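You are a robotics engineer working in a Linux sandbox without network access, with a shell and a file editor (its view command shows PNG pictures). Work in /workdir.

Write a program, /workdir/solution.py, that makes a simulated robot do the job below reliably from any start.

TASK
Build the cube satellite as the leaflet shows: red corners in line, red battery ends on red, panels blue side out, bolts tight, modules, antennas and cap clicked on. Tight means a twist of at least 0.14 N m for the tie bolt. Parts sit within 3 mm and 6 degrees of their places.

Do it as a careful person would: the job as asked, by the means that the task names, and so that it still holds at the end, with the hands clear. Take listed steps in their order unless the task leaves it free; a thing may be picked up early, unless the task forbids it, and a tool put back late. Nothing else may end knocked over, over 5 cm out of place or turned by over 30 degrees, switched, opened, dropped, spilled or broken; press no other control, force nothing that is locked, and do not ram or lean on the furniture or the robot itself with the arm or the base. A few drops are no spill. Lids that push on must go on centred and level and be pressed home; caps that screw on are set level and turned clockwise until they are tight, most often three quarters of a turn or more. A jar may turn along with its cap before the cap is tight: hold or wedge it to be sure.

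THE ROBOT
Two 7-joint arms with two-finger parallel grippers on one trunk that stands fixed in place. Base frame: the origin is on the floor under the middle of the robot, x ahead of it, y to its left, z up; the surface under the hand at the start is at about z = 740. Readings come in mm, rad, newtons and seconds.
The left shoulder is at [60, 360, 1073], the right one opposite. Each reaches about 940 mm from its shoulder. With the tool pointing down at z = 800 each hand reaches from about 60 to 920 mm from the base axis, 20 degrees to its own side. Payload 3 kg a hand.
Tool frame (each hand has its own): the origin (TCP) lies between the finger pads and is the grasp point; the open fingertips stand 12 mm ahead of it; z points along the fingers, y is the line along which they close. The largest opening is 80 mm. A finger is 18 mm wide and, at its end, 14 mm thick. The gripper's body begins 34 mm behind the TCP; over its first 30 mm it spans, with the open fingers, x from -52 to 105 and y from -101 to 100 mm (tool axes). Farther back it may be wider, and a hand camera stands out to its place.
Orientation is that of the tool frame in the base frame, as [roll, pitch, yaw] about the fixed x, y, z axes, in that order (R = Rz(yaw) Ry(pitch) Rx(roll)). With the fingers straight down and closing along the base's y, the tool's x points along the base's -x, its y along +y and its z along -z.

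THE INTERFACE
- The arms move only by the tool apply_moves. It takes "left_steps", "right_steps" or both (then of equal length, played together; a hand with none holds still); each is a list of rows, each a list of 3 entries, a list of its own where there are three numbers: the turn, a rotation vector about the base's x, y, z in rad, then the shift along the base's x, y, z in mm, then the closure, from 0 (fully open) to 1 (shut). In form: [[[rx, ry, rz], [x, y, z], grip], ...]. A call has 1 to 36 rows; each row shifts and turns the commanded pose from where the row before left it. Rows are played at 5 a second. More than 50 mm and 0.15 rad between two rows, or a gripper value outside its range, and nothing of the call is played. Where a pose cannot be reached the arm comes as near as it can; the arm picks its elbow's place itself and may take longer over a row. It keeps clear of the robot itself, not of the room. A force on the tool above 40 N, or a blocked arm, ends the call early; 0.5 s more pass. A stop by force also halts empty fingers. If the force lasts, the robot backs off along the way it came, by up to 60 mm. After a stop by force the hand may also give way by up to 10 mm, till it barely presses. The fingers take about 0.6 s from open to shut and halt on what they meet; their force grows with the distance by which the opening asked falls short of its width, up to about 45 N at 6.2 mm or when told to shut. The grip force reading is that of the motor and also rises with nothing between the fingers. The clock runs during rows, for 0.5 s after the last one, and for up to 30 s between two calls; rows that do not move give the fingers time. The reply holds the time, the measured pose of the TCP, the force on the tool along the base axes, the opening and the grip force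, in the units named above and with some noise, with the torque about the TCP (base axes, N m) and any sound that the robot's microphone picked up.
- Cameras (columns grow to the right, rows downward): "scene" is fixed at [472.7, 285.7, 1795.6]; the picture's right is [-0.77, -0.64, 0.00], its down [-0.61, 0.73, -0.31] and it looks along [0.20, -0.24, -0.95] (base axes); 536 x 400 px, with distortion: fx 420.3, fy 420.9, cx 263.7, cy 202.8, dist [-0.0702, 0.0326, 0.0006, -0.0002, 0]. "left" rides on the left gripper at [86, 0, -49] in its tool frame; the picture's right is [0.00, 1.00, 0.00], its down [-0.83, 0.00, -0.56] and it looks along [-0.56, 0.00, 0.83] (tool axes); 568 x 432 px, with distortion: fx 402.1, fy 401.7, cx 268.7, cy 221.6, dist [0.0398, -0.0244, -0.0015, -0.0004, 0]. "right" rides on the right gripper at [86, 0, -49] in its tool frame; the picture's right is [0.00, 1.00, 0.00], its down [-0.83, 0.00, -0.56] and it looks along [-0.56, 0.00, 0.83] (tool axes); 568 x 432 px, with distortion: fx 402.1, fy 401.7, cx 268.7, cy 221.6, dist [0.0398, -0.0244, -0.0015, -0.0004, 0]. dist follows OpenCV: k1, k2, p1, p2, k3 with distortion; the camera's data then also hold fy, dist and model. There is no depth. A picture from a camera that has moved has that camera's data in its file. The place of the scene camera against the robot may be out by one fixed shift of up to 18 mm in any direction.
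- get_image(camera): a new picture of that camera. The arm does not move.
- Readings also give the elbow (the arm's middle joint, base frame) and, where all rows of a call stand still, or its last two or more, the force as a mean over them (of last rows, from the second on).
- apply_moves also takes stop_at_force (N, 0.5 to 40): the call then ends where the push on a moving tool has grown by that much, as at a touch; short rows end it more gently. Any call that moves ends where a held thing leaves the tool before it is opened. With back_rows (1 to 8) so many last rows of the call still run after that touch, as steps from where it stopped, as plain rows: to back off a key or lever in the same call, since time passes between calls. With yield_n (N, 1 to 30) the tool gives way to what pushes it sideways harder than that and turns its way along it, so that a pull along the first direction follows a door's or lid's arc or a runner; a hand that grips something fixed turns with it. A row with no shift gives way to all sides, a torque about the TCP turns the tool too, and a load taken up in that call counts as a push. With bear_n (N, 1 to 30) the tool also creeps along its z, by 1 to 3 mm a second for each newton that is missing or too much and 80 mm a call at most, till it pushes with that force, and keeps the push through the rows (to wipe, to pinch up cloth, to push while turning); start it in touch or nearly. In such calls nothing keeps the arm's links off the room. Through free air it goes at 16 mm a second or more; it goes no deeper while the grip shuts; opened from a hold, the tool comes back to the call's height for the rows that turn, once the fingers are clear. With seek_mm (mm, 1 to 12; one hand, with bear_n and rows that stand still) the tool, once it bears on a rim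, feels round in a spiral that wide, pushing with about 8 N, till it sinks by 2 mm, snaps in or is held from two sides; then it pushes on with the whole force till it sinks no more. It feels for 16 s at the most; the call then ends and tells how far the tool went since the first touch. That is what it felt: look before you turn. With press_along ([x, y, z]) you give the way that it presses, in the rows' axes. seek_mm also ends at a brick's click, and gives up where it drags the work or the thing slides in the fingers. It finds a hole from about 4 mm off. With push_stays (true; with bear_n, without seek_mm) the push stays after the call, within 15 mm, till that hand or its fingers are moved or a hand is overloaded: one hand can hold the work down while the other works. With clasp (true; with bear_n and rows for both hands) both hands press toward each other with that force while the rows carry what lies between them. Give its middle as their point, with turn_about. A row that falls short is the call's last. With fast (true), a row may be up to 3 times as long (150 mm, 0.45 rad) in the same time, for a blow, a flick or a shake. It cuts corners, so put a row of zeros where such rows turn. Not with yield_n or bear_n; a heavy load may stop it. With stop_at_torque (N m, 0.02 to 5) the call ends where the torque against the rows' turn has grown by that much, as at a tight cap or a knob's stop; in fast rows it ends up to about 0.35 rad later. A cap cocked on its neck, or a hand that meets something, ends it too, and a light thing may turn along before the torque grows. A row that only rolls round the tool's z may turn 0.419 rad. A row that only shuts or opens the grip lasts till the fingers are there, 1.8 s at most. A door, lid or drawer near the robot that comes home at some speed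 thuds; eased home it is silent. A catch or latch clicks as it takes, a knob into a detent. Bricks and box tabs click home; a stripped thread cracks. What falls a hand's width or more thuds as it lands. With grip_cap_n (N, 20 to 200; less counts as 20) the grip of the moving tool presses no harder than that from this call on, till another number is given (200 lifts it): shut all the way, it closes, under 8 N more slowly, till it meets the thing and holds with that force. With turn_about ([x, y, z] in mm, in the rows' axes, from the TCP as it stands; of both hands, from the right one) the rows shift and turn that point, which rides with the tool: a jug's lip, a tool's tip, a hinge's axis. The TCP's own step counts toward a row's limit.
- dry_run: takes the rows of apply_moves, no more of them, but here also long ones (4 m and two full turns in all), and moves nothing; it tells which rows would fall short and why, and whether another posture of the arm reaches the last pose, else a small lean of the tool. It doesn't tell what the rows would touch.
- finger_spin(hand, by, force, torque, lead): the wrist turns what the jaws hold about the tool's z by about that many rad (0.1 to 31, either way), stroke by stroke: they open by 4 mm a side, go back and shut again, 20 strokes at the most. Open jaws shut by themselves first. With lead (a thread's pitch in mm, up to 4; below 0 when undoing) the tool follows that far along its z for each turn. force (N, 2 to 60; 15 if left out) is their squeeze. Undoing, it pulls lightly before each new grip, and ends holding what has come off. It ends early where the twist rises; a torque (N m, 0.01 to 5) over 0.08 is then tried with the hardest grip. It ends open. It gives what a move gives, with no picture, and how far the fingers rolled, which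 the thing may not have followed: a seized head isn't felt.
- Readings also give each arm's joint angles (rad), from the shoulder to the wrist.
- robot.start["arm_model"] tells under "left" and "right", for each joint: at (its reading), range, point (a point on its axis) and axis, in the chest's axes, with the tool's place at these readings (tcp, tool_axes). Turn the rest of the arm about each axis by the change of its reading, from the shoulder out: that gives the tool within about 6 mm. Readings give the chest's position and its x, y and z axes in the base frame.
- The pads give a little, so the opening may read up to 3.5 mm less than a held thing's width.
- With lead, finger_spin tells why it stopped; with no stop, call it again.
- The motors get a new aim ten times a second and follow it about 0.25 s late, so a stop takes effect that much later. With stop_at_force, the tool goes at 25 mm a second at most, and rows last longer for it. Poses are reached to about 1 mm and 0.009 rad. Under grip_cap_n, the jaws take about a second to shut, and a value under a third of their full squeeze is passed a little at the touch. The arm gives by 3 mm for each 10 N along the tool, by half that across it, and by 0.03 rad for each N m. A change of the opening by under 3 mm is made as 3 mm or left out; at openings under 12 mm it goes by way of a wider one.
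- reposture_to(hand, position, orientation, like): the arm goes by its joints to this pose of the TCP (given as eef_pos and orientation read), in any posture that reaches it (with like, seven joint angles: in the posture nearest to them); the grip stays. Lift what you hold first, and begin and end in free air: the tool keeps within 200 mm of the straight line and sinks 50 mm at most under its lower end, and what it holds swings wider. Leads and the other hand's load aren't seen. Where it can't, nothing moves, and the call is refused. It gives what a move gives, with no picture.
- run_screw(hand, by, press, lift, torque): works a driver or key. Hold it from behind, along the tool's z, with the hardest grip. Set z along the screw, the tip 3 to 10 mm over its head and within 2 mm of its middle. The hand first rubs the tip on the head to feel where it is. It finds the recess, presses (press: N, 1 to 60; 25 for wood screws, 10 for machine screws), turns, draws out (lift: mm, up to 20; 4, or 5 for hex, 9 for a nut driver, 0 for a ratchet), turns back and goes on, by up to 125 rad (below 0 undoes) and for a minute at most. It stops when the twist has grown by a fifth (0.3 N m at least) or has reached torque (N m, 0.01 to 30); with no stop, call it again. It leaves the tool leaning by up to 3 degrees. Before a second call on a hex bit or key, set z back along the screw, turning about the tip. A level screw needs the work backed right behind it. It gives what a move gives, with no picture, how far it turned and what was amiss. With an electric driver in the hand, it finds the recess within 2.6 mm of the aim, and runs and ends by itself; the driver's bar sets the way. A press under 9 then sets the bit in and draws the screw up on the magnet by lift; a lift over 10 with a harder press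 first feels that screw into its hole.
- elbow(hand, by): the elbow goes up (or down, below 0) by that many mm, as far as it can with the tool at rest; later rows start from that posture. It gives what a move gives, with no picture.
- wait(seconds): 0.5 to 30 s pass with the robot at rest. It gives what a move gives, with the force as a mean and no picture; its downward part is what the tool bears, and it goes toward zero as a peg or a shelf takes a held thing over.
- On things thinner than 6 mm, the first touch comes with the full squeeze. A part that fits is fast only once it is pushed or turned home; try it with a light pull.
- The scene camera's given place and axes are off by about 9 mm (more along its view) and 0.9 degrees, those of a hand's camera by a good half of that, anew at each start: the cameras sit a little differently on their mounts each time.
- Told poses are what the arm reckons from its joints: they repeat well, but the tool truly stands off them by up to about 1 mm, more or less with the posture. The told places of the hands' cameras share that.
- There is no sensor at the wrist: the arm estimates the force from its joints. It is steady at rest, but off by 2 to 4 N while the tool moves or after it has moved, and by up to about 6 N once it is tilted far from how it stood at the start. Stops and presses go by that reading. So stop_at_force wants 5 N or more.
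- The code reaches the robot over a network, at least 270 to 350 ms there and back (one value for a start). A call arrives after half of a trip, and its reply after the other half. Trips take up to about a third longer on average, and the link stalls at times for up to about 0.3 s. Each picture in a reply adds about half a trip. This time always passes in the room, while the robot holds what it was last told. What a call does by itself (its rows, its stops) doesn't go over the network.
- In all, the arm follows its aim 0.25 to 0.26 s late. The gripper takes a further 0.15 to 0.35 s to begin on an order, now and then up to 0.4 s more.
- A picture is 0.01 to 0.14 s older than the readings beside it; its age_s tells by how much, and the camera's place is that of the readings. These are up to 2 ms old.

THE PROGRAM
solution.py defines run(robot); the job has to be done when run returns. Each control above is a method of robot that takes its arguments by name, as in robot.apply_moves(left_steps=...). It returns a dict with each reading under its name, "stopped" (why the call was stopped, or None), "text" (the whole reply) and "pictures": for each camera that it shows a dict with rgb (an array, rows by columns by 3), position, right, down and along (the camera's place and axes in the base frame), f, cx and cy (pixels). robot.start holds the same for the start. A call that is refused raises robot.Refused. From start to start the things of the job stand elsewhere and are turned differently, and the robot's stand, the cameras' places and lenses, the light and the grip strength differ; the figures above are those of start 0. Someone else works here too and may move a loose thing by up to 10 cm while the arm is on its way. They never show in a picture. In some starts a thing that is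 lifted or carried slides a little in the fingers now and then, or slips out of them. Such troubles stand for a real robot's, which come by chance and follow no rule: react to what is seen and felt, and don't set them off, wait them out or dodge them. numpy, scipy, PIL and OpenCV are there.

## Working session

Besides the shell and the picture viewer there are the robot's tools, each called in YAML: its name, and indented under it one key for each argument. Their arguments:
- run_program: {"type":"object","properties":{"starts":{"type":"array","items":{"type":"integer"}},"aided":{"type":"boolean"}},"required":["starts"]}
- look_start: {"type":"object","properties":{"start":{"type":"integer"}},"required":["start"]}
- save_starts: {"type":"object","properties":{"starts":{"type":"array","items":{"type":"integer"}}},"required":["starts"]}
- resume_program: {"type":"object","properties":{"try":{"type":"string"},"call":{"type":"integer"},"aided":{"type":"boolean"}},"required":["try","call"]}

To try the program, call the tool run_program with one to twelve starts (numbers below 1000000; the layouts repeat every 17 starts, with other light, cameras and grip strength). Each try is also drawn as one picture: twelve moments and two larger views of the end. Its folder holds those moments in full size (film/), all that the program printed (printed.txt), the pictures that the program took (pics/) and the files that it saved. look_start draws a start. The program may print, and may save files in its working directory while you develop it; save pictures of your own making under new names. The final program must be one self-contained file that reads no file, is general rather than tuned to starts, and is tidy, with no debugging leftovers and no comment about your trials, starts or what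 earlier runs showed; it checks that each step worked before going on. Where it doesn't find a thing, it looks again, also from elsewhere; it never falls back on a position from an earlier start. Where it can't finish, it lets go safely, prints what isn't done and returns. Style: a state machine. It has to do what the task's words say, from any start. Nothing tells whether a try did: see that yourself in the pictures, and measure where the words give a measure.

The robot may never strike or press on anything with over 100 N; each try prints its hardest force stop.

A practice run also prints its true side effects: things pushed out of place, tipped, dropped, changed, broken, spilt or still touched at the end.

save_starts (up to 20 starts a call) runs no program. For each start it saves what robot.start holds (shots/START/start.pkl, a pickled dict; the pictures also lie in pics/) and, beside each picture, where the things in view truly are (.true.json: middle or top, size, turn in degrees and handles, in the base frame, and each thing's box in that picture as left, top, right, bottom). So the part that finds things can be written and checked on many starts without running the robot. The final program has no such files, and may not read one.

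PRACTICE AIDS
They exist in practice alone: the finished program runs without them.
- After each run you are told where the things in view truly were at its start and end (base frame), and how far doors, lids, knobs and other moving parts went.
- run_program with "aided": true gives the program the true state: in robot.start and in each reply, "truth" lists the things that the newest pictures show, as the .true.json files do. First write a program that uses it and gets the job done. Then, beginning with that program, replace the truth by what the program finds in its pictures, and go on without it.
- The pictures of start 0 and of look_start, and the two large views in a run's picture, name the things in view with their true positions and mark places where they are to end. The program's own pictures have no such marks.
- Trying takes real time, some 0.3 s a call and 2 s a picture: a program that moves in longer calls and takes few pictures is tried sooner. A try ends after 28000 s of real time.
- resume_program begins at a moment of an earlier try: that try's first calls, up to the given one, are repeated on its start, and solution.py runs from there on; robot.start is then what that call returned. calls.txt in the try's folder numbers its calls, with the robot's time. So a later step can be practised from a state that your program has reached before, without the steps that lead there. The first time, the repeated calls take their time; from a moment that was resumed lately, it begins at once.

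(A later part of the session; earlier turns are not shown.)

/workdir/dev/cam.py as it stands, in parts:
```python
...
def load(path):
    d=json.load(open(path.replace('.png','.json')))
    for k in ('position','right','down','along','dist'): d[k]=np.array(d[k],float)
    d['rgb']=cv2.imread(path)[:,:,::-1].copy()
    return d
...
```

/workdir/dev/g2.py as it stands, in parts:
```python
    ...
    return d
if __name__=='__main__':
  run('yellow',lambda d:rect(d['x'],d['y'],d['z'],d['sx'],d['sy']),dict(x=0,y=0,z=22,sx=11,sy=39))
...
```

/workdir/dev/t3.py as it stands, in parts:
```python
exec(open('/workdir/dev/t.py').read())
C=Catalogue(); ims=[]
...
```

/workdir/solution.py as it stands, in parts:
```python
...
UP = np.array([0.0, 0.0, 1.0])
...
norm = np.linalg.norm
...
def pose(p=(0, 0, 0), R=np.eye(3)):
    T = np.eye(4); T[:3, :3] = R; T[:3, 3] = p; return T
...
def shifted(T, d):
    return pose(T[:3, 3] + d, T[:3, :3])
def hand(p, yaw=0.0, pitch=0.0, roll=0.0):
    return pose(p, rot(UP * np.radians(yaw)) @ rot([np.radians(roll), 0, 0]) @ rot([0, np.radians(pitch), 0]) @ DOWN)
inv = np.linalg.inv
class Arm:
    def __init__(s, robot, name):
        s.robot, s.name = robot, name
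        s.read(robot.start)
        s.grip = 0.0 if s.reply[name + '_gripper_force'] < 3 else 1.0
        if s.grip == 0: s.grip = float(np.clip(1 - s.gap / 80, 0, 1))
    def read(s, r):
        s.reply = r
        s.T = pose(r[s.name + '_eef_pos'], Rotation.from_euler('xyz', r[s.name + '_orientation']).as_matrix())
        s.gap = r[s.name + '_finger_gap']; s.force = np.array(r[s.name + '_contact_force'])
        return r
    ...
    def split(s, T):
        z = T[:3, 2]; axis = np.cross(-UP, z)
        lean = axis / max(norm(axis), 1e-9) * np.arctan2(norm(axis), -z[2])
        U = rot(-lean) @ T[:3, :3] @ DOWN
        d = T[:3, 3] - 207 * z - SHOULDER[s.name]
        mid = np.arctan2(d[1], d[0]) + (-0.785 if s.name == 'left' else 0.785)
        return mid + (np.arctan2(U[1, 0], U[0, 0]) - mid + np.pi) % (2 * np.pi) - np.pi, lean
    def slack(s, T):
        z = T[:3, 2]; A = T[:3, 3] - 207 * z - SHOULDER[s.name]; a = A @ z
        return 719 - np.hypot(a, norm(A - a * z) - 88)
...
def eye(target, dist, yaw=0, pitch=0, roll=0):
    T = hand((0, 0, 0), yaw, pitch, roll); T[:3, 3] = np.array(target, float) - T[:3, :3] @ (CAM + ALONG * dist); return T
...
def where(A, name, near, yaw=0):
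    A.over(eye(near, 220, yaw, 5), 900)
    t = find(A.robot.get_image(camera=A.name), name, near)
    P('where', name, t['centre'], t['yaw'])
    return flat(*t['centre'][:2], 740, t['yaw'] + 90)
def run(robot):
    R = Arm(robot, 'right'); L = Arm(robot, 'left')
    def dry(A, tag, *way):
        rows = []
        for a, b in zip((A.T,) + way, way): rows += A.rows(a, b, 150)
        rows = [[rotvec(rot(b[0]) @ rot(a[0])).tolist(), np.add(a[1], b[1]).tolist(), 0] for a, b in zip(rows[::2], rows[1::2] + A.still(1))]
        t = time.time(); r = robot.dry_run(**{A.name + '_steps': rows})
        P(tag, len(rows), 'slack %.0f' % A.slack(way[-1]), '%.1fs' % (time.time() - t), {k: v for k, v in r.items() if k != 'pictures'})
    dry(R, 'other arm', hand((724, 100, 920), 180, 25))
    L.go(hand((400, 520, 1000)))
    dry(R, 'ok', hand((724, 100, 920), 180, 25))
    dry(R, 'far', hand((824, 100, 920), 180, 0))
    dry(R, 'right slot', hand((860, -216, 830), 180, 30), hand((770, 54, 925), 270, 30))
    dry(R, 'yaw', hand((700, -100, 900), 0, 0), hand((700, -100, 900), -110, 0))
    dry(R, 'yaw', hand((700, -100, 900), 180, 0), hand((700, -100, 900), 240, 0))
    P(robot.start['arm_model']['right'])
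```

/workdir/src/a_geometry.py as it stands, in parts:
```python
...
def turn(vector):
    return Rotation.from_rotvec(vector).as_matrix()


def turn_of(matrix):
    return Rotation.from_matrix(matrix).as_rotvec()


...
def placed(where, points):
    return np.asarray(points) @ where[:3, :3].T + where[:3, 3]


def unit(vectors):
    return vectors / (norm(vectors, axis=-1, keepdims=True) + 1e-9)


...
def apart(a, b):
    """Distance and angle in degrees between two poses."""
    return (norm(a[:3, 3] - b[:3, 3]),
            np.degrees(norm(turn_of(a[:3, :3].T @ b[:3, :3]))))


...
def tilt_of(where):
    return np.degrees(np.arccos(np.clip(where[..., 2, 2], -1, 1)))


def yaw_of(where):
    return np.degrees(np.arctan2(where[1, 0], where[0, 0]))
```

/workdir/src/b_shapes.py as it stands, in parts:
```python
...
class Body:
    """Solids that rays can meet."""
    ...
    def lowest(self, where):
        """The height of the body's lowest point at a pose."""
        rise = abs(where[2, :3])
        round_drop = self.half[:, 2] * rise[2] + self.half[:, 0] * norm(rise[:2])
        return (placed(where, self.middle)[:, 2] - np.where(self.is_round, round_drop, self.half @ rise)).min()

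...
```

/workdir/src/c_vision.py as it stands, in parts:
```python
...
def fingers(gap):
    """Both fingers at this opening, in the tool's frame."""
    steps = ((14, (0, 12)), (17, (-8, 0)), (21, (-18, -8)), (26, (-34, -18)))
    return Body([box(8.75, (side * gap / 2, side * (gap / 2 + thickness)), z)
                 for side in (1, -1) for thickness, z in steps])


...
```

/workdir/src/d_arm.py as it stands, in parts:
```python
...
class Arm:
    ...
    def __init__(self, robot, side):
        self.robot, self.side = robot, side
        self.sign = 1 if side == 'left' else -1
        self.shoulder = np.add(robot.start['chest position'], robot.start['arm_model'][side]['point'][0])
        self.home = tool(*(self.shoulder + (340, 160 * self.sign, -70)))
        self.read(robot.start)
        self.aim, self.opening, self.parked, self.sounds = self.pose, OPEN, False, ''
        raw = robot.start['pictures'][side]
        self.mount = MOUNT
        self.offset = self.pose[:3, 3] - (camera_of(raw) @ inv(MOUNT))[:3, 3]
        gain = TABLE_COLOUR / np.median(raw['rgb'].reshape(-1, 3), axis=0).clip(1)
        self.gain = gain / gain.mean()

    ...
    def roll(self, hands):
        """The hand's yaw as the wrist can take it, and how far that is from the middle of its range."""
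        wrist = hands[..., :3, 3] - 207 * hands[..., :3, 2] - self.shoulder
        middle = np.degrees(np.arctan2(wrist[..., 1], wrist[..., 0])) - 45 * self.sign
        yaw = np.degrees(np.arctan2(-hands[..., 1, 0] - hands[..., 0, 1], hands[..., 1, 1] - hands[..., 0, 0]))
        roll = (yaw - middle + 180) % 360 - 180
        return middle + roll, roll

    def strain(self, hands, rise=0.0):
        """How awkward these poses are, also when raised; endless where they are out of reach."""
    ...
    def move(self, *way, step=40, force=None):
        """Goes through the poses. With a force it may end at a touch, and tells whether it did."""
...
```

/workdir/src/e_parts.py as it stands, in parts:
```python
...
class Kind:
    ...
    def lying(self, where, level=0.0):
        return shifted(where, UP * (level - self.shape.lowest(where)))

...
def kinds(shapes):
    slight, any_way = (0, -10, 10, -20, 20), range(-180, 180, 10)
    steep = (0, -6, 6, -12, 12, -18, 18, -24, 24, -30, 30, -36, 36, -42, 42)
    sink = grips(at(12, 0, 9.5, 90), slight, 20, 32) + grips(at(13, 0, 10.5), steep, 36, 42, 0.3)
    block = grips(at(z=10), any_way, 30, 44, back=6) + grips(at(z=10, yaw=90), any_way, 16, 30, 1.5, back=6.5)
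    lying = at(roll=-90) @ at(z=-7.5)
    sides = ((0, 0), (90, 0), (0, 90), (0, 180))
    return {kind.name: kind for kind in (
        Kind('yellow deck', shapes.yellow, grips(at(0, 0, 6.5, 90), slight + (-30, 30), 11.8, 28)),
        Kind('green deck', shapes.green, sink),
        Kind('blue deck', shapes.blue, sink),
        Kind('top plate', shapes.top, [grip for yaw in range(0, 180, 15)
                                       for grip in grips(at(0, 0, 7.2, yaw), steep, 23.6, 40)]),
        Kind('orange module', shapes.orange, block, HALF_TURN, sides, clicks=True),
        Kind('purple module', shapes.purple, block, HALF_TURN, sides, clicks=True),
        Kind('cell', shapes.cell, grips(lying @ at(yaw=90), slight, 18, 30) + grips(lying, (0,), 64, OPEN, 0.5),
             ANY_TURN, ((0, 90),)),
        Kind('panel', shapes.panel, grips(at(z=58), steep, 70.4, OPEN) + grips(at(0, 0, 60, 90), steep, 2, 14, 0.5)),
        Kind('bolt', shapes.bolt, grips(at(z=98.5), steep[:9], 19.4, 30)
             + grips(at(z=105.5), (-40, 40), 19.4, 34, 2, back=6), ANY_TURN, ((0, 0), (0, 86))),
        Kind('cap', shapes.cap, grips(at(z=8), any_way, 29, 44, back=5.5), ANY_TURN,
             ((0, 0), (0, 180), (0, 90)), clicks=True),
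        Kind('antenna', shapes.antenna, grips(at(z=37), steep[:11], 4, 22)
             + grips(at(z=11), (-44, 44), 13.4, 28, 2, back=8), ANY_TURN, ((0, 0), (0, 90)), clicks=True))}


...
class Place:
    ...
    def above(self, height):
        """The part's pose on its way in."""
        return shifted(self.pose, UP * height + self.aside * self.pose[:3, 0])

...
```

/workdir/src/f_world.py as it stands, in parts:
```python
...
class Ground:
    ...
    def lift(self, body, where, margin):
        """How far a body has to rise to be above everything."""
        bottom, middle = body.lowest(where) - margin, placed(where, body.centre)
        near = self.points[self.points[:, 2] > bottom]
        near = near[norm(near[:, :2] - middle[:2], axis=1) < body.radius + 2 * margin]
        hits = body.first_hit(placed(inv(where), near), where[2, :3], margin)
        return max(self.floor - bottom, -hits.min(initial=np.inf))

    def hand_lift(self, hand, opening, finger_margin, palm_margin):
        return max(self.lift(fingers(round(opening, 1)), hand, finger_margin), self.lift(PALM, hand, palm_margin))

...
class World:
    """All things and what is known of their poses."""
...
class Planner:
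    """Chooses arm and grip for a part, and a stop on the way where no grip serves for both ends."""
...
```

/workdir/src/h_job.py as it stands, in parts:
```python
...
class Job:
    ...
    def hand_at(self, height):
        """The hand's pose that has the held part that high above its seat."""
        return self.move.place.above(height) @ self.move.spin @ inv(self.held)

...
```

```bash
cd /workdir; cat > dev/hooks.py <<'E'


# ---- development hooks
import pickle, time, traceback, sys
np.set_printoptions(precision=2, suppress=True, linewidth=220)
OUT = open(DEV.get('out', 'out.txt'), 'w'); T00 = time.time(); NOW = dict(t=0, call=0, truth=[], job=None); FITS = []
def P(*a): print(*a, file=OUT, flush=True)
def ps(T): return 'None' if T is None else '(%.1f %.1f %.1f y%.1f t%.1f)' % (*T[:3, 3], yaw_of(T), tilt_of(T))
def hs(T): return '(%.1f %.1f %.1f y%.0f l%.0f)' % (*T[:3, 3], np.degrees(np.arctan2(-T[1, 0] - T[0, 1], T[1, 1] - T[0, 0])), (180 - tilt_of(T)) * -np.sign(T[2, 0] * -1 or 1))
def name_of(shape):
    w = NOW['job'].world
    for t in w.things:
        if t.shape is shape: return t.name
        if getattr(t, 'full', None) is shape: return t.name + '+'
class Spy:
    def __init__(s, robot): s.robot, s.start, s.Refused = robot, robot.start, robot.Refused
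    def __getattr__(s, name):
        def f(**kw):
            NOW['call'] += 1
            r = getattr(s.robot, name)(**kw)
            NOW['t'] = r.get('time', NOW['t']) or NOW['t']
            t = r.get('truth')
            if t: NOW['truth'] = t.get('things', []) if isinstance(t, dict) else t
            extra = [l[:150] for l in r['text'].split('\n') if not l.startswith(('left_', 'right_', 'time', 'chest')) and 'joints allow' not in l and l.strip()]
            if name in ('apply_moves', 'finger_spin'):
                h = kw.get('hand') or ('left' if 'left_steps' in kw else 'right')
                T = pose(r[h + '_eef_pos'], Rotation.from_euler('xyz', r[h + '_orientation']).as_matrix())
                P('      #%d %s n%d%s %s gap %.1f gf %.0f F %s' % (NOW['call'], h[0], len(kw.get(h + '_steps', [])), ' f%g' % kw['stop_at_force'] if 'stop_at_force' in kw else '', hs(T), r[h + '_finger_gap'], r[h + '_gripper_force'], np.round(r[h + '_contact_force']).astype(int).tolist()), *extra)
            elif name == 'dry_run' and 'every row' not in r['text']: P('      #%d dry' % NOW['call'], r['text'][:200])
            return r
        return f
_look = Arm.look
def look(s):
    p = _look(s); p.info = dict(call=NOW['call'], side=s.side, hand=p.hand, gain=s.gain, gap=s.gap)
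    P('      #%d look %s off %s' % (NOW['call'], s.side[0], (p.hand[:3, 3] - s.pose[:3, 3]).round(1))); return p
Arm.look = look
DEPTH = [0]
def logged(name):
    inner = globals()[name]
    def f(pictures, shape, where, scene, *a, **kw):
        DEPTH[0] += 1; t = time.process_time()
        try: r = inner(pictures, shape, where, scene, *a, **kw)
        finally: DEPTH[0] -= 1
        if not DEPTH[0] and pictures:
            fits = r if name == 'search' else [r]
            if name != 'refine' or DEV.get('refine'):
                for g in fits[:2]: P('    [%d] %s %s %s e%.2f c%.2f n%d%s %.1fs' % (len(FITS), name, name_of(shape), ps(g.pose), g.edges, g.colour, g.count, '' if name == 'search' else ' d%s' % (g.pose[:3, 3] - where[:3, 3]).round(1), time.process_time() - t))
            FITS.append(dict(f=name, pics=[dict(p.info, camera=p.camera) for p in pictures], shape=name_of(shape), where=where, scene=[(name_of(s), T) for s, T in scene], a=a, kw=kw, fits=[tuple(g) for g in fits[:3]]))
        return r
    globals()[name] = f
for _n in ('track', 'search', 'refine'): logged(_n)
_step = Job.step
def step(s, state):
    P('%s t%.0f cpu%.0f rt%.0f tries %g' % (state.__name__.upper(), NOW['t'], time.process_time(), time.time() - T00, s.tries), s.part.name if s.part else '')
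    before = s.mishap; nxt = _step(s, state); n = state.__name__
    if s.mishap is not before: P('  !! MISHAP', type(s.mishap).__name__, s.mishap); NOW.setdefault('mishaps', []).append('%s:%s' % (s.part.name if s.part else '', str(s.mishap)[:45]))
    if n == 'calibrate':
        for a in s.hands.arms: P('  mount', a.side, a.mount[:3, 3] - MOUNT[:3, 3], 1000 * turn_of(MOUNT[:3, :3].T @ a.mount[:3, :3]), 'jig', ps(s.world.jig.pose))
    if n == 'survey':
        for t in s.world.things: P('  ', t.name, ps(t.pose))
        if DEV.get('only'):
            s.todo = [p for i, p in enumerate(s.world.places) if i in DEV['only']]
            if DEV.get('rehost'): DEV['rehost'](s)
    if nxt == s.approach: m = s.move; P('  plan', s.part.name, ps(s.part.pose), m.arm.side, 'cost %.1f' % m.cost, 'w', m.grip.width, 'pick', hs(m.hand), 'put', hs(m.place.above(m.place.release) @ m.spin @ inv(s.part.pose) @ m.hand), 'to', ps(m.place.pose), 'FINAL' if m.place in s.todo else 'RELAY')
    if n in ('pick', 'align') and s.held is not None: P('  held', ps(s.arm.pose @ s.held), 'in hand', (s.held @ np.append(s.part.shape.centre, 1))[:3], 'feeler', s.feeler)
    if n == 'lower' and s.held is not None:
        P('  lowered', 'BLOCKED' if nxt != s.release else 'in', 'h %.1f' % (s.arm.pose[2, 3] - s.hand_at(0)[2, 3]))
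        if nxt != s.release: NOW['blocked'] = NOW.get('blocked', []) + [s.part.name.split()[0]]
    if n in ('check', 'locate', 'tighten') and s.part.pose is not None:
        pl = s.part.place or (s.move.place if s.move else None)
        P('  rests', ps(s.part.pose), *(('vs seat', *[np.round(v, 1) for v in s.part.kind.apart(s.part.pose, pl.pose)]) if pl else ()), 'fast', s.part.fast)
    if n in ('approach', 'align', 'check', 'locate') and s.part.last_seen is not None:
        c = s.part.last_seen if s.held is None else placed(s.arm.pose @ s.held, s.part.shape.centre)
        l = [t for t in NOW['truth'] if s.part.name.split()[0] in t['name']]
        if l: t = min(l, key=lambda t: norm(t['centre'] - c)); P('  truth', t['centre'], t['yaw'], t['tilt'], 'mine', c.round(1))
    if n in ('choose', 'finish') and DEV.get('save', True): pickle.dump(FITS, open('fits.pkl', 'wb'))
    if DEV.get('after'): nxt = DEV['after'](s, n, nxt)
    return nxt
Job.step = step
def run(robot):
    job = NOW['job'] = Job(Spy(robot))
    try: job.run()
    except Exception: P(traceback.format_exc()); print('CRASH', traceback.format_exc()[-300:])
    if DEV.get('save', True): pickle.dump(FITS, open('fits.pkl', 'wb'))
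    print('t%.0f rt%.0f' % (NOW['t'], time.time() - T00), 'blocked', ','.join(NOW.get('blocked', [])), '| mishaps', NOW.get('mishaps'))
E
cat > dev/build.py <<'E'
"""build.py [final | 'DEV dict source' | @file]"""
import glob,sys
src=''.join(open(f).read() for f in sorted(glob.glob('/workdir/src/[a-y]_*.py')))
arg=sys.argv[1] if len(sys.argv)>1 else '{}'
if arg!='final': src+='\n\n'+(open(arg[1:]).read() if arg[0]=='@' else 'DEV = '+arg)+'\n'+open('/workdir/dev/hooks.py').read()
compile(src,'solution.py','exec'); open('/workdir/solution.py','w').write(src); print(len(src.splitlines()),'lines')
E
cat > dev/mock.py <<'E'
"""mock.py layout [slip] [seed] [only]: kinematic stand-in for the robot"""
import os; os.environ['OMP_NUM_THREADS']=os.environ['OPENBLAS_NUM_THREADS']='1'
exec(open('/workdir/dev/t.py').read()); cv2.setNumThreads(1)
RGB=dict(grey=(150,150,155),red=(190,40,45),dark=(40,40,45),yellow=(205,165,25),green=(35,120,70),blue=(35,80,180),orange=(220,95,30),purple=(105,55,160),teal=(30,140,145),brass=(170,140,70),gold=(170,150,90),slot=(80,80,85))
def render(scene,cam,f=402.,size=(568,432),c=(268.7,221.6)):
    u,v=np.meshgrid(np.arange(size[0],dtype='f4'),np.arange(size[1],dtype='f4'))
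    rays=np.dstack([(u-c[0])/f,(v-c[1])/f,np.ones_like(u)])@np.float32(cam[:3,:3].T); eye=cam[:3,3]
    depth=(TABLE-eye[2])/np.minimum(rays[...,2],-1e-3); img=np.empty(u.shape+(3,),'f4'); img[:]=(150,143,133)
    light=unit(np.array([.35,.5,.8])); cs=np.array(list(itertools.product((-1,1),repeat=3)))
    for body,T in scene:
        e=placed(inv(T),eye); L=np.float32(light@T[:3,:3])
        for s in body.solids:
            q=(placed(T,s.middle+cs*s.half)-eye)@cam[:3,:3]
            if q[:,2].max()<5: continue
            p=q[:,:2]/np.maximum(q[:,2:],5)*f+c; lo=np.clip(p.min(0),0,size).astype(int); hi=np.clip(p.max(0)+2,0,size).astype(int)
            if (hi<=lo).any(): continue
            sl=np.s_[lo[1]:hi[1],lo[0]:hi[0]]; d=rays[sl]@np.float32(T[:3,:3])+1e-7; o=np.float32(e-s.middle); h=np.float32(s.half)
            m=-o/d; w=h/abs(d); n3=m-w; near=n3.max(2); far=(m+w).min(2); k=n3.argmax(2); sh=-np.sign(np.take_along_axis(d,k[...,None],2)[...,0])*L[k]
            if s.is_round:
                a=d[...,0]**2+d[...,1]**2; b=o[0]*d[...,0]+o[1]*d[...,1]; r=np.sqrt(np.maximum(b*b-a*(o[0]**2+o[1]**2-h[0]**2),0)); t=(-b-r)/a
                side=t>n3[...,2]; near=np.maximum(n3[...,2],t); far=np.minimum((m+w)[...,2],(-b+r)/a)
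                sh=np.where(side,((o[0]+t*d[...,0])*L[0]+(o[1]+t*d[...,1])*L[1])/h[0],-np.sign(d[...,2])*L[2])
            hit=(near<far)&(near>0)&(near<depth[sl]+.004); depth[sl][hit]=near[hit]; img[sl][hit]=(.85+.35*sh[hit,None])*RGB[str(s.colour)]
    return np.uint8(np.clip(cv2.GaussianBlur(img,(0,0),.6)+np.random.normal(0,1.5,img.shape),0,255))
class Mock:
    class Refused(Exception): pass
    def __init__(s,layout,slip,seed):
        s.rng=rng=np.random.default_rng(seed); s.slip=slip; s.w=w=World(); w.surveyed=True; s.t=0; s.notes=[]
        st=pickle.load(open(f'/workdir/shots/{layout}/start.pkl','rb')); d=json.load(open(f'/workdir/shots/{layout}/pics/000_scene.true.json')); d=d if isinstance(d,list) else d['things']
        w.jig.pose=at(770,100,762)
        for h,p in zip(w.holders,((630,-70),(730,-115),(730,-265),(844,-170))):
            h.pose=at(*p,740)
            for part,slot in zip([q for q in w.parts if q.kind is h.holds],h.slots): part.pose=slot[0].pose@(at(pitch=rng.uniform(-3,3)) if part.name=='panel' else at(pitch=rng.uniform(-1,1),roll=rng.uniform(-1,1)) if part.name!='cell' else at())
        for p in w.parts:
            if p.pose is None and p.name!='cap': t=[t for t in d if t['name'].startswith(p.name[:3])][0]; p.pose=at(*t['centre'][:2],740,t['yaw']+90)
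        cap=[p for p in w.parts if p.name=='cap'][0]; cap.pose=at(*[(725,-366),(656,-253),(670,-266),(641,-314),(611,-331),(597,-253),(618,-268),(634,-310),(650,-272),(635,-349),(588,-210),(705,-329),(571,-251),(665,-321),(622,-170),(694,-336),(732,-358)][layout],740)
        s.T={};s.gap={};s.held={};s.mount={};s.sh={}
        for h in ('left','right'):
            s.T[h]=pose(st[h+'_eef_pos'],Rotation.from_euler('xyz',st[h+'_orientation']).as_matrix()); s.gap[h]=80.; s.held[h]=None
            s.mount[h]=MOUNT@pose(rng.normal(0,1,3)*(2.5,2.5,5),turn(rng.normal(0,.006,3)))
        s.start=dict(s.reply(),arm_model=st['arm_model'],pictures={h:s.pic(h) for h in s.T}); s.start['chest position']=st['chest position']
        s.arms={h:Arm(s,h) for h in s.T}; s.fuse=None; s.meddle=[p for p in w.parts if p.name in('yellow deck','blue deck','orange module','cap','top plate') and rng.random()<slip]
        s.places=w.places+[p for h in w.holders for sl in h.slots for p in sl]; s.g=None
        for p in w.parts: p.turns=0
    def reply(s,stopped=None,text=''):
        r=dict(stopped=stopped,text=(stopped or '')+'\n'+text,time=round(s.t,1))
        for h in s.T: r.update({h+'_eef_pos':s.T[h][:3,3].round(1).tolist(),h+'_orientation':Rotation.from_matrix(s.T[h][:3,:3]).as_euler('xyz').round(3).tolist(),h+'_finger_gap':s.gap[h],h+'_gripper_force':0,h+'_contact_force':[0,0,0]})
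        return r
    def pic(s,h):
        scene=s.w.scene()+[(Body([q._replace(colour='dark') for q in fingers(round(s.gap[h])).solids]),s.T[h])]+[(v[0].shape,s.T[k]@v[1]) for k,v in s.held.items() if v]
        c=s.T[h]@MOUNT; return dict(rgb=render(scene,s.T[h]@s.mount[h]),position=c[:3,3],right=c[:3,0],down=c[:3,1],along=c[:3,2],f=402.,cx=268.7,cy=221.6)
    def get_image(s,camera):
        s.t+=.5; p=s.pic(camera); np.savez_compressed(f"{DIR}/{NOW['call']:03d}_{camera}",**p) if os.environ.get('PICS') else 0
        return dict(text='',pictures={camera:p},truth=[dict(name=p.name,centre=placed(p.pose,p.shape.centre).round(1),yaw=round(yaw_of(p.pose),1),tilt=round(float(tilt_of(p.pose)),1)) for p in s.w.parts if p.pose is not None]+[dict(name=v[0].name,centre=placed(s.T[k]@v[1],v[0].shape.centre).round(1),yaw=0,tilt=0) for k,v in s.held.items() if v])
    def dry_run(s,**kw): return dict(text='every row is in reach')
    def note(s,m): s.notes.append(m); P('   @@',m)
    def slot_of(s,part,T):
        for pl in s.places:
            if pl.kind is part.kind and pl.host.pose is not None and (pl.host.kind is None or pl.host.place):
                d=T[:3,3]-pl.pose[:3,3]; tol={'cell':2.6,'bolt':1.3,'panel':1.4}.get(part.name,.8)+(1.5 if pl not in s.w.places else 0)
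                if norm(d[:2])<tol+(2 if d[2]<pl.mouth-3 else 0) and part.kind.apart(T,pl.pose)[1]<5 and d[2]<pl.mouth+8: return pl
    def ground(s):
        if s.g is None: s.g=s.w.ground()
        return s.g
    def drop(s,h,tumble):
        part,G=s.held[h]; T=s.T[h]@G; s.held[h]=None; pl=s.slot_of(part,T); g=s.ground()
        if pl:
            part.pose=shifted(min(pl.pose@part.kind.spins,key=lambda q:apart(q,T)[1]),UP*(2 if part.kind.clicks and not part.fast and pl in s.w.places else 0)+np.r_[s.rng.normal(0,.15,2),0]); part.place=pl if pl in s.w.places else None
        else:
            rests=part.kind.rests; rests=[r for r in rests if abs(r[2,2])<.5] if part.name in('bolt','antenna') else [part.kind.lying(at(pitch=90))] if part.name=='panel' else rests
            c=placed(T,part.shape.centre)
            if tumble and len(rests)>1: R=at(yaw=s.rng.uniform(0,360))@rests[s.rng.integers(len(rests))]; c[:2]+=s.rng.normal(0,10,2)
            else: R=min((at(yaw=y)@r@sp for r in rests for sp in part.kind.spins for y in range(0,360,3)),key=lambda q:apart(q,T)[1])
            R=shifted(R,c-placed(R,part.shape.centre)); part.pose=shifted(R,UP*g.lift(part.shape,R,0))
            if tumble and part.shape.lowest(part.pose)>TABLE+1 and s.rng.random()<.7: s.shove(part,40); part.pose=part.kind.lying(part.pose,TABLE)
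            s.note('%s lies at %s'%(part.name,ps(part.pose)))
        s.g=None
    def shove(s,part,r):
        g=s.w.ground(part)
        for k in range(500):
            T=part.kind.lying(shifted(part.pose,turn(UP*s.rng.uniform(0,7))@X*(r+k/4)),TABLE)
            if g.lift(part.shape,T,12)<12.1 and 570<T[0,3]<900: part.pose=T; s.g=None; return
    def jaws(s,h,want):
        if s.held[h]:
            if want>s.gap[h]+1: s.drop(h,False); s.gap[h]=want
            return
        if want<s.gap[h]-1:
            for p in s.w.parts:
                if p.pose is None or norm(p.pose[:3,3]-s.T[h][:3,3])>130: continue
                q=placed(inv(s.T[h])@p.pose,p.shape.skin); q=q[(abs(q[:,0])<8.75)&(q[:,2]<12)&(q[:,2]>-5)&(abs(q[:,1])<s.gap[h]/2)]
                if len(q) and np.ptp(q[:,1])>want:
                    G=shifted(inv(s.T[h])@p.pose,-Y*(q[:,1].max()+q[:,1].min())/2); s.gap[h]=float(np.ptp(q[:,1])-.5); s.held[h]=(p,G); p.pose=p.place=None; p.fast=False; s.g=None
                    s.fuse=int(s.rng.integers(4,25)) if s.rng.random()<s.slip and p.name not in('panel','bolt','antenna') else None; return
        s.gap[h]=want
    def apply_moves(s,left_steps=None,right_steps=None,stop_at_force=None):
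        h='left' if left_steps else 'right'; rows=left_steps or right_steps; s.t+=.85; text=''; hit=False
        assert 1<=len(rows)<=36
        for r,d,g in rows:
            assert norm(d)<=50 and norm(r)<=.15 and 0<=g<=1,(r,d,g)
            s.t+=max(.2,norm(d)/25 if stop_at_force else 0); s.jaws(h,80*(1-g)); T=pose(s.T[h][:3,3]+d,turn(r)@s.T[h][:3,:3])
            if s.arms[h].slack(T)<0: s.note('short of reach %.0f'%s.arms[h].slack(T))
            for p in list(s.meddle):
                if p.pose is not None and norm(p.pose[:3,3]-T[:3,3])<120: s.meddle.remove(p); s.shove(p,s.rng.uniform(60,100)); s.note('moved '+p.name)
            need=s.ground().hand_lift(T,s.gap[h],0,0)
            if s.held[h]:
                p,G=s.held[h]; pl=s.slot_of(p,T@G); firm=(stop_at_force or 0)>15
                own=pl.pose[2,3]+(2 if p.kind.clicks and not(firm or p.fast) and pl in s.w.places else 0)-(T@G)[2,3] if pl else s.ground().lift(p.shape,T@G,0)
                if pl and firm and own>-.5 and p.kind.clicks and not p.fast: p.fast=True; text+='heard: snap\n'
                need=max(need,own)
            elif (stop_at_force or 0)>15 and need>0:
                for p in s.w.parts:
                    if p.place and p.kind.clicks and not p.fast and norm(p.pose[:2,3]-T[:2,3])<16: p.fast=True; p.pose=shifted(p.pose,-2*UP); s.g=None; text+='heard: snap\n'; need-=2
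            if need>.3 and d[2]<0 and stop_at_force: s.T[h]=shifted(T,UP*need); return s.reply('the force on the tool changed',text)
            if need>.6 and not hit and not(d[2]>0 and norm(d[:2])<.3) and norm(d)>.5: hit=True; s.note('COLLISION %.1f at %s'%(need,hs(T)))
            s.T[h]=T
            if s.held[h] and s.fuse is not None:
                s.fuse-=1
                if s.fuse<0: s.note('slip'); s.drop(h,True); s.gap[h]=0; return s.reply('the held thing left the tool',text)
        return s.reply(None,text)
    def finger_spin(s,hand,by,force,torque,lead):
        s.t+=30
        for p in s.w.parts:
            if p.name=='bolt' and p.place and norm(placed(p.pose,(0,0,105))-placed(s.T[hand],(0,0,8)))<4:
                d=min(by,31-p.turns); p.turns+=d; p.pose=shifted(p.pose,-UP*d/6.28); s.T[hand]=shifted(s.T[hand],-UP*d/6.28); s.g=None; s.gap[hand]=27.; p.fast=p.turns>=31
                return s.reply(None,'the twist at the wrist rose to the torque asked for' if p.fast else '')
        s.note('spin on nothing'); return s.reply()
if __name__=='__main__':
    a=sys.argv[1:]+[None]*4; layout,slip,seed=int(a[0]),float(a[1] or 0),int(a[2] or a[0])
    DIR=f'/workdir/tmp/mock/{layout}_{seed}'; os.makedirs(DIR,exist_ok=True); os.chdir(DIR)
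    DEV=eval(a[3] or '{}'); exec(open('/workdir/dev/hooks.py').read())
    m=Mock(layout,slip,seed); run(m)
    print(layout,seed,'undone',[p.name for p in m.w.parts if not p.place or (p.kind.clicks or p.name=='bolt') and not p.fast],m.notes)
E
time timeout 550 python3 dev/mock.py 0; grep -v '^      #' tmp/mock/0_0/out.txt | head -120
```

```text
Stopped: no grip takes the panel to its place
Not done: panel, panel, panel, panel, top plate, bolt, bolt, bolt, bolt, cap, antenna, antenna
t603 rt227 blocked  | mishaps ['blue deck:the fingers met something above the blue deck', 'panel:no grip takes the panel to its place', 'panel:no grip takes the panel to its place', 'panel:no grip takes the panel to its place', 'panel:no grip takes the panel to its place', 'panel:no grip takes the panel to its place', 'panel:no grip takes the panel to its place', 'panel:no grip takes the panel to its place', 'panel:no grip takes the panel to its place']
0 0 undone ['top plate', 'panel', 'panel', 'panel', 'panel', 'bolt', 'bolt', 'bolt', 'bolt', 'cap', 'antenna', 'antenna'] ['orange module lies at (678.1 53.9 740.0 y-0.0 t0.0)']
FIND_JIG t0 cpu1 rt1 tries 0 
    [0] search jig (771.8 102.9 767.2 y0.4 t0.5) e0.98 c0.99 n456 0.7s
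    [0] search jig (781.9 406.3 764.4 y-0.5 t1.6) e0.44 c0.43 n383 0.7s
CALIBRATE t0 cpu2 rt2 tries 0 
    [1] search jig (769.3 101.7 765.0 y0.5 t0.2) e0.98 c0.99 n398 0.2s
    [3] search jig (769.7 101.6 765.4 y0.3 t0.4) e0.99 c0.98 n413 0.3s
    [5] search jig (771.7 101.0 764.8 y0.5 t0.4) e0.97 c1.00 n399 0.2s
    [7] search jig (771.6 100.6 765.5 y0.4 t0.5) e0.97 c1.00 n447 0.3s
    [9] search jig (771.4 98.5 764.8 y0.4 t0.5) e0.87 c0.99 n399 0.2s
    [11] search jig (766.0 97.3 764.6 y-0.1 t0.3) e0.96 c1.00 n400 0.5s
    [11] search jig (793.1 411.4 749.6 y-0.9 t0.2) e0.47 c0.50 n418 0.5s
    [13] search jig (765.7 100.4 765.1 y-0.1 t0.5) e0.98 c1.00 n448 0.2s
    [15] search jig (766.5 103.4 764.8 y0.0 t0.5) e0.98 c0.99 n407 0.2s
  mount left [-0.53 -1.3   2.12] [ 6.12 -1.03  8.12] jig (770.0 100.0 762.1 y-0.0 t0.0)
  mount right [-3.19 -1.56  3.24] [ 0.28 -4.91 -4.86] jig (770.0 100.0 762.1 y-0.0 t0.0)
SURVEY t38 cpu5 rt5 tries 0 
    [17] search cradle+ (630.0 -70.0 740.0 y-0.0 t90.2) e0.93 c1.00 n303 0.3s
    [17] search cradle+ (630.3 -69.9 739.4 y-0.1 t89.7) e0.93 c1.00 n303 0.3s
    [22] search bolt block+ (729.5 -115.6 740.7 y180.0 t0.1) e0.75 c0.94 n326 0.3s
    [22] search bolt block+ (729.6 -159.8 740.7 y0.1 t0.2) e0.57 c0.94 n319 0.3s
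    [31] search antenna stand+ (730.3 -265.4 739.8 y0.3 t0.1) e0.83 c0.86 n195 0.6s
    [31] search antenna stand+ (730.1 -265.3 739.9 y0.4 t0.2) e0.84 c0.85 n196 0.6s
    [36] search panel rack+ (844.7 -170.2 739.5 y-179.9 t0.2) e0.92 c0.50 n264 0.4s
    [41] search orange module (687.2 -165.0 741.3 y-176.9 t0.3) e1.00 c1.00 n117 0.1s
    [42] search purple module (618.1 -215.0 739.6 y157.0 t0.1) e1.00 c1.00 n117 0.1s
    [43] search cap (654.7 -88.1 740.1 y-169.5 t0.0) e0.46 c0.20 n39 0.1s
    [49] search cap (725.1 -366.1 740.0 y72.1 t0.1) e0.99 c1.00 n86 0.1s
    [50] search panel rack+ (843.8 -170.1 741.0 y-0.3 t0.5) e0.67 c0.90 n649 0.7s
    [50] search panel rack+ (844.4 -169.7 739.5 y179.7 t0.4) e0.80 c0.50 n441 0.7s
    [55] search panel rack+ (844.2 -170.3 739.9 y-0.2 t0.4) e0.71 c0.92 n1126 1.6s
    [55] search panel rack+ (844.1 -170.1 739.9 y-0.2 t0.3) e0.71 c0.93 n1126 1.6s
    [68] search yellow deck (623.0 271.9 740.2 y-5.0 t0.0) e0.88 c0.98 n791 0.3s
    [70] search blue deck (794.4 278.6 740.8 y-8.0 t0.1) e0.89 c0.95 n429 0.2s
    [71] search top plate (629.0 276.6 737.8 y84.8 t0.0) e0.46 c0.51 n228 0.6s
    [72] search green deck (648.1 419.0 740.0 y13.0 t0.2) e0.90 c0.99 n699 0.3s
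    [73] search top plate (797.9 415.1 739.3 y-0.9 t0.3) e0.99 c0.99 n389 0.7s
    [73] search top plate (626.9 266.7 741.1 y-5.0 t0.1) e0.40 c0.46 n223 0.7s
   jig (770.0 100.0 762.1 y-0.0 t0.0)
   cradle (630.0 -70.0 740.0 y-0.0 t0.2)
   bolt block (729.5 -115.6 740.7 y180.0 t0.1)
   antenna stand (730.3 -265.4 739.8 y0.3 t0.1)
   panel rack (844.2 -170.3 739.9 y-0.2 t0.4)
   yellow deck (623.0 271.9 740.2 y-5.0 t0.0)
   green deck (648.1 419.0 740.0 y13.0 t0.2)
   blue deck (794.4 278.6 740.8 y-8.0 t0.1)
   top plate (797.9 415.1 739.3 y-0.9 t0.3)
   orange module (687.2 -165.0 741.3 y-176.9 t0.3)
   purple module (618.1 -215.0 739.6 y157.0 t0.1)
   cell (609.1 -70.0 755.1 y-0.0 t90.2)
   cell (651.1 -70.0 755.0 y-0.0 t90.2)
   panel (820.3 -124.2 743.8 y-0.2 t0.4)
   panel (819.9 -216.2 743.7 y-0.2 t0.4)
   panel (868.3 -124.4 744.1 y-0.2 t0.4)
   panel (867.9 -216.4 744.0 y-0.2 t0.4)
   bolt (729.5 -181.6 744.8 y180.0 t0.1)
   bolt (729.5 -137.6 744.7 y180.0 t0.1)
   bolt (729.5 -93.6 744.7 y180.0 t0.1)
   bolt (729.6 -49.6 744.7 y180.0 t0.1)
   cap (725.1 -366.1 740.0 y72.1 t0.1)
   antenna (730.1 -245.4 743.8 y0.3 t0.1)
   antenna (730.4 -285.4 743.7 y0.3 t0.1)
CHOOSE t65 cpu12 rt12 tries 0 
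  plan yellow deck (623.0 271.9 740.2 y-5.0 t0.0) left cost 0.3 w 11.8 pick (623.0 271.9 758.7 y-95 l-0) put (770.0 100.0 780.6 y-90 l0) to (770.0 100.0 762.1 y-0.0 t0.0) FINAL
APPROACH t65 cpu12 rt12 tries 0 yellow deck
    [74] track yellow deck (623.0 272.0 740.0 y-5.0 t0.0) e0.90 c0.97 n625 d[ 0.   0.1 -0.2] 0.2s
  truth [623. 272. 756.] -5.0 0.0 mine [623. 272. 756.]
PICK t69 cpu13 rt12 tries 0 yellow deck
  held (623.0 272.0 748.0 y-5.0 t0.0) in hand [-0.03  0.03  2.46] feeler 0
CARRY t76 cpu13 rt12 tries 0 yellow deck
ALIGN t79 cpu13 rt12 tries 0 yellow deck
    [75] track yellow deck (770.0 100.0 776.1 y-0.1 t0.0) e0.89 c0.74 n332 d[ 0.  0. -0.] 0.2s
    [76] track jig (770.0 100.0 762.0 y-0.0 t0.0) e0.99 c0.47 n123 d[ 0.1 -0.  -0. ] 0.0s
  held (770.0 100.0 776.0 y-0.0 t0.0) in hand [-0.    0.04  2.49] feeler 0
  truth [770. 100. 792.] 0 0 mine [770. 100. 792.]
LOWER t79 cpu13 rt13 tries 0 yellow deck
  lowered in h -0.0
RELEASE t83 cpu13 rt13 tries 0 yellow deck
CHECK t88 cpu13 rt13 tries 0 yellow deck
    [81] track yellow deck (770.1 100.0 762.0 y-0.0 t0.0) e0.89 c0.98 n614 d[-0.  0.  0.] 0.1s
  rests (770.1 100.0 762.0 y-0.0 t0.0) vs seat [0.  0.1 0. ] 0.0 fast False
  truth [770.  100.1 778. ] 0.0 0.0 mine [770.1 100.  778. ]
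CHOOSE t88 cpu13 rt13 tries 0.5 yellow deck
ACCEPT t88 cpu13 rt13 tries 0.5 yellow deck
CHOOSE t88 cpu13 rt13 tries 0 yellow deck
  plan cell (609.1 -70.0 755.1 y-0.0 t90.2) left cost 2.6 w 18 pick (609.1 -70.0 759.6 y-90 l0) put (801.1 100.0 788.0 y-90 l-0) to (799.6 100.0 774.0 y-0.0 t90.0) FINAL
APPROACH t88 cpu13 rt13 tries 0 cell
    [82] track cell (609.0 -70.0 755.1 y-0.0 t90.1) e0.98 c1.00 n111 d[-0.  0.  0.] 0.1s
  truth [609.  -69.6 755. ] 0.0 90.0 mine [609.  -69.6 755.1]
PICK t92 cpu14 rt13 tries 0 cell
  held (609.0 -70.0 763.1 y-0.0 t90.1) in hand [0.36 0.03 4.48] feeler 0
CARRY t99 cpu14 rt13 tries 0 cell
ALIGN t102 cpu14 rt13 tries 0 cell
    [83] track cell (801.1 100.4 797.7 y0.0 t89.3) e0.93 c1.00 n41 d[0.  0.4 0.7] 0.1s
    [84] track yellow deck (770.1 100.0 762.0 y-0.0 t0.0) e0.86 c0.99 n328 d[0. 0. 0.] 0.1s
  held (801.0 100.4 797.8 y0.0 t89.2) in hand [0.72 0.04 3.82] feeler 0
  truth [801.  100.3 796.9] 0 0 mine [801.  100.7 797.8]
LOWER t102 cpu14 rt14 tries 0 cell
  lowered in h 9.6
RELEASE t106 cpu14 rt14 tries 0 cell
CHECK t111 cpu14 rt14 tries 0 cell
    [92] track cell (799.5 100.2 774.1 y-0.0 t90.1) e0.97 c1.00 n98 d[-0.   0.   0.1] 0.1s
  rests (799.6 100.2 774.0 y-0.0 t90.0) vs seat [-0.   0.1  0. ] 0.0 fast False
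  truth [799.5 100.5 774. ] 0.0 90.0 mine [799.6 100.5 774. ]
CHOOSE t111 cpu14 rt14 tries 0.5 cell
ACCEPT t111 cpu14 rt14 tries 0.5 cell
CHOOSE t111 cpu14 rt14 tries 0 cell
  plan cell (651.1 -70.0 755.0 y-0.0 t90.2) left cost 4.3 w 64 pick (651.1 -70.0 759.5 y-0 l-0) put (609.1 -70.0 759.6 y-0 l0) to (609.1 -70.0 755.1 y-0.0 t90.2) RELAY
APPROACH t111 cpu14 rt14 tries 0 cell
    [93] track cell (651.1 -70.0 755.0 y0.2 t90.2) e1.00 c1.00 n96 d[ 0.   0.1 -0. ] 0.1s
  truth [651.  -69.6 755. ] 0.0 90.0 mine [651.1 -69.6 755. ]
PICK t115 cpu15 rt14 tries 0 cell
  held (651.1 -70.0 763.0 y0.2 t90.2) in hand [0.02 0.29 4.51] feeler 0
CARRY t122 cpu15 rt14 tries 0 cell
ALIGN t124 cpu15 rt14 tries 0 cell
    [94] track cell (608.9 -70.2 769.2 y0.1 t90.1) e1.00 c1.00 n36 d[-0.2 -0.2  0.2] 0.1s
    [95] track cradle (630.0 -69.9 740.0 y0.1 t0.1) e0.91 c0.50 n94 d[-0.  0. -0.] 0.0s
  held (608.9 -70.2 769.1 y0.0 t90.1) in hand [0.2  0.13 4.35] feeler 0
  truth [609.  -70.  769.1] 0 0 mine [608.9 -69.9 769.1]
LOWER t124 cpu15 rt15 tries 0 cell
  lowered in h 0.1
real	3m47.689s
user	3m46.605s
sys	0m0.897s
```

```bash
cd /workdir; grep -E '^  (plan|!!|lowered)|@@|^(CHOOSE|PRESS|LOCATE)' tmp/mock/0_0/out.txt | sed -n '8,60p' | cut -c1-200; grep -n -B12 -A3 'fingers met' tmp/mock/0_0/out.txt | cut -c1-200
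```

```text
CHOOSE t111 cpu14 rt14 tries 0.5 cell
CHOOSE t111 cpu14 rt14 tries 0 cell
  plan cell (651.1 -70.0 755.0 y-0.0 t90.2) left cost 4.3 w 64 pick (651.1 -70.0 759.5 y-0 l-0) put (609.1 -70.0 759.6 y-0 l0) to (609.1 -70.0 755.1 y-0.0 t90.2) RELAY
  lowered in h 0.1
CHOOSE t133 cpu15 rt15 tries 0.5 cell
  plan cell (608.9 -69.7 755.0 y0.1 t90.1) left cost 1.8 w 18 pick (608.9 -69.8 759.5 y-90 l0) put (739.1 100.0 788.1 y-90 l-0) to (740.6 100.0 774.1 y-0.0 t90.0) FINAL
  lowered in h 9.6
CHOOSE t156 cpu16 rt16 tries 1 cell
CHOOSE t156 cpu16 rt16 tries 0 cell
  plan green deck (648.1 419.0 740.0 y13.0 t0.2) left cost 0.3 w 20 pick (659.8 421.7 761.5 y-77 l-0) put (782.1 100.0 811.5 y-90 l0) to (770.1 100.0 790.0 y-0.0 t0.1) FINAL
  lowered in h 0.0
CHOOSE t180 cpu17 rt17 tries 0.5 green deck
CHOOSE t180 cpu17 rt17 tries 0 green deck
  plan orange module (687.2 -165.0 741.3 y-176.9 t0.3) left cost 12.4 w 30 pick (680.0 -165.5 757.4 y-177 l50) put (670.8 53.9 756.1 y180 l50) to (678.1 53.9 740.0 y0.0 t0.0) RELAY
  lowered in h 0.1
   @@ orange module lies at (678.1 53.9 740.0 y-0.0 t0.0)
CHOOSE t204 cpu18 rt18 tries 0.5 orange module
  plan orange module (678.0 53.9 740.0 y179.9 t0.0) left cost 2.3 w 30 pick (674.8 53.9 758.9 y-0 l-20) put (741.0 100.3 814.4 y-0 l-20) to (744.3 100.3 793.5 y-0.0 t0.0) FINAL
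  lowered in h 2.0
CHOOSE t229 cpu19 rt19 tries 1 orange module
PRESS t229 cpu19 rt19 tries 1 orange module
CHOOSE t238 cpu19 rt19 tries 1.5 orange module
CHOOSE t238 cpu19 rt19 tries 0 orange module
  plan blue deck (794.4 278.6 740.8 y-8.0 t0.1) left cost 0.3 w 36 pick (807.2 276.9 763.3 y-8 l-0) put (783.3 100.4 840.6 y-0 l-0) to (770.3 100.4 818.1 y-0.0 t0.0) FINAL
  !! MISHAP Mishap the fingers met something above the blue deck
CHOOSE t246 cpu19 rt19 tries 1 blue deck
  plan blue deck (795.1 279.0 740.1 y-8.0 t0.1) left cost 0.3 w 20 pick (806.9 277.4 761.6 y-98 l-0) put (782.3 100.4 839.6 y-90 l0) to (770.3 100.4 818.1 y-0.0 t0.0) FINAL
  lowered in h 0.1
CHOOSE t269 cpu20 rt20 tries 1.5 blue deck
CHOOSE t269 cpu20 rt20 tries 0 blue deck
  plan purple module (618.1 -215.0 739.6 y157.0 t0.1) left cost 0.6 w 30 pick (616.5 -214.4 759.0 y-23 l-10) put (742.7 100.1 842.9 y0 l-10) to (744.4 100.1 821.5 y0.0 t0.0) FINAL
  lowered in h 1.9
CHOOSE t293 cpu21 rt21 tries 0.5 purple module
PRESS t293 cpu21 rt21 tries 0.5 purple module
CHOOSE t302 cpu21 rt21 tries 1 purple module
CHOOSE t302 cpu21 rt21 tries 0 purple module
  !! MISHAP Mishap no grip takes the panel to its place
CHOOSE t304 cpu21 rt21 tries 1 panel
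LOCATE t304 cpu21 rt21 tries 1 panel
CHOOSE t306 cpu23 rt23 tries 1 panel
  !! MISHAP Mishap no grip takes the panel to its place
CHOOSE t309 cpu23 rt23 tries 2 panel
LOCATE t309 cpu23 rt23 tries 2 panel
CHOOSE t344 cpu53 rt52 tries 2 panel
  !! MISHAP Mishap no grip takes the panel to its place
CHOOSE t347 cpu53 rt52 tries 3 panel
LOCATE t347 cpu53 rt52 tries 3 panel
CHOOSE t374 cpu82 rt81 tries 3 panel
  !! MISHAP Mishap no grip takes the panel to its place
CHOOSE t376 cpu82 rt82 tries 4 panel
LOCATE t376 cpu82 rt82 tries 4 panel
CHOOSE t388 cpu92 rt92 tries 4 panel
  !! MISHAP Mishap no grip takes the panel to its place
355-CHOOSE t238 cpu19 rt19 tries 1.5 orange module
356-ACCEPT t238 cpu19 rt19 tries 1.5 orange module
357-CHOOSE t238 cpu19 rt19 tries 0 orange module
358-  plan blue deck (794.4 278.6 740.8 y-8.0 t0.1) left cost 0.3 w 36 pick (807.2 276.9 763.3 y-8 l-0) put (783.3 100.4 840.6 y-0 l-0) to (770.3 100.4 818.1 y-0.0 t0.0) FINAL
359-APPROACH t238 cpu19 rt19 tries 0 blue deck
360-      #145 l n9 (807.2 276.9 808.3 y-8 l-0) gap 42.0 gf 0 F [0, 0, 0]
361-      #146 look l off [ 0. -0.  0.]
362-    [140] track blue deck (795.1 279.0 740.1 y-8.0 t0.1) e0.93 c0.97 n570 d[ 0.7  0.4 -0.7] 0.1s
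363-  truth [795. 279. 756.] -8.0 0.0 mine [795.  279.  756.1]
364-PICK t241 cpu19 rt19 tries 0 blue deck
365-      #147 l n2 (807.9 277.2 799.6 y-8 l-0) gap 42.0 gf 0 F [0, 0, 0]
366-      #148 l n9 f7 (807.9 277.2 780.1 y-8 l-0) gap 42.0 gf 0 F [0, 0, 0] the force on the tool changed
367:  !! MISHAP Mishap the fingers met something above the blue deck
368-RECOVER t245 cpu19 rt19 tries 1 blue deck
369-      #149 l n4 (807.9 277.2 805.1 y-8 l-0) gap 42.0 gf 0 F [0, 0, 0]
370-CHOOSE t246 cpu19 rt19 tries 1 blue deck
```

```bash
cd /workdir; grep -n -i 'blue' dev/x*.py | cut -c1-220 | head; cat > dev/p1.py <<'E'
__name__='x'; exec(open('/workdir/dev/mock.py').read()); DEV=dict(out='/dev/null'); exec(open('/workdir/dev/hooks.py').read())
m=Mock(0,0,0); w=m.w; arms=list(m.arms.values())
def put(i):
    pl=w.places[i]; p=[p for p in w.parts if p.kind is pl.kind and not p.place][0]; p.pose=pl.pose; p.place=pl
for i in range(7): put(i)
pan=[p for p in w.parts if p.name=='panel']
for p in pan: p.pose=at(*p.pose[:3,3])
pl=Planner(w,arms,pan[1]); R=arms[1]
for name,T in [('B',pan[1].pose),('Bflip',pan[1].pose@at(yaw=180)),('far',w.places[7].above(36))]:
    print(name)
    for g in pl.kind.grips:
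        h=T@g.hand; s=R.strain(h,45)
        if R.slack(h)>-10: print('  ',g.width,hs(h),'slack %.0f %.0f roll %.0f'%(R.slack(h),R.slack(shifted(h,UP*63)),R.roll(h)[1]),'%.1f'%s,'lift f %.1f p %.1f'%(pl.ground.lift(fingers(g.opening),h,.2),pl.ground.lift(PALM,h,3))) if (g.width>60 and 180-tilt_of(h)>23) else 0
E
python3 dev/p1.py
```

```text
dev/x5.py:31:    deck(L, 'blue', (790, 290, 750), hand((12, 0, 22), 0, -15), 40, 56)
B
   70.4 (818.6 -216.0 816.5 y-0 l-24) slack 102 109 roll -57 0.6 lift f 7.4 p -23.8
   70.4 (818.2 -216.0 816.8 y-0 l-30) slack 113 123 roll -57 1.0 lift f 6.8 p -26.2
   70.4 (817.9 -216.0 816.9 y-0 l-36) slack 122 134 roll -58 1.4 lift f 6.2 p -8.7
   70.4 (817.7 -216.0 816.8 y-0 l-42) slack 128 142 roll -58 2.0 lift f 5.7 p 4.2
   70.4 (818.6 -216.0 816.5 y180 l24) slack 102 109 roll 123 0.9 lift f 7.4 p -43.3
   70.4 (818.2 -216.0 816.8 y180 l30) slack 113 123 roll 123 1.3 lift f 6.8 p -26.2
   70.4 (817.9 -216.0 816.9 y180 l36) slack 122 134 roll 122 1.7 lift f 6.2 p -24.4
   70.4 (817.7 -216.0 816.8 y180 l42) slack 128 142 roll 122 2.3 lift f 5.7 p -10.8
Bflip
   70.4 (818.6 -216.0 816.5 y180 l24) slack 102 109 roll 123 0.9 lift f 7.4 p -43.3
   70.4 (818.2 -216.0 816.8 y180 l30) slack 113 123 roll 123 1.3 lift f 6.8 p -26.2
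   70.4 (817.9 -216.0 816.9 y180 l36) slack 122 134 roll 122 1.7 lift f 6.2 p -24.4
   70.4 (817.7 -216.0 816.8 y180 l42) slack 128 142 roll 122 2.3 lift f 5.7 p -10.8
   70.4 (818.6 -216.0 816.5 y-0 l-24) slack 102 109 roll -57 0.6 lift f 7.4 p -23.8
   70.4 (818.2 -216.0 816.8 y-0 l-30) slack 113 123 roll -57 1.0 lift f 6.8 p -26.2
   70.4 (817.9 -216.0 816.9 y-0 l-36) slack 122 134 roll -58 1.4 lift f 6.2 p -8.7
   70.4 (817.7 -216.0 816.8 y-0 l-42) slack 128 142 roll -58 2.0 lift f 5.7 p 4.2
far
   70.4 (814.6 100.0 870.8 y180 l30) slack -0 2 roll 100 inf lift f -115.8 p -140.7
   70.4 (814.3 100.0 870.9 y180 l36) slack 10 14 roll 99 2.7 lift f -115.8 p -133.7
   70.4 (814.1 100.0 870.8 y180 l42) slack 19 24 roll 98 2.4 lift f -115.8 p -126.4
   70.4 (814.6 100.0 870.8 y-0 l-30) slack -0 2 roll -80 inf lift f -115.8 p -35.6
   70.4 (814.3 100.0 870.9 y-0 l-36) slack 10 14 roll -81 2.4 lift f -115.8 p -20.6
   70.4 (814.1 100.0 870.8 y-0 l-42) slack 19 24 roll -82 2.1 lift f -115.8 p -11.5
```

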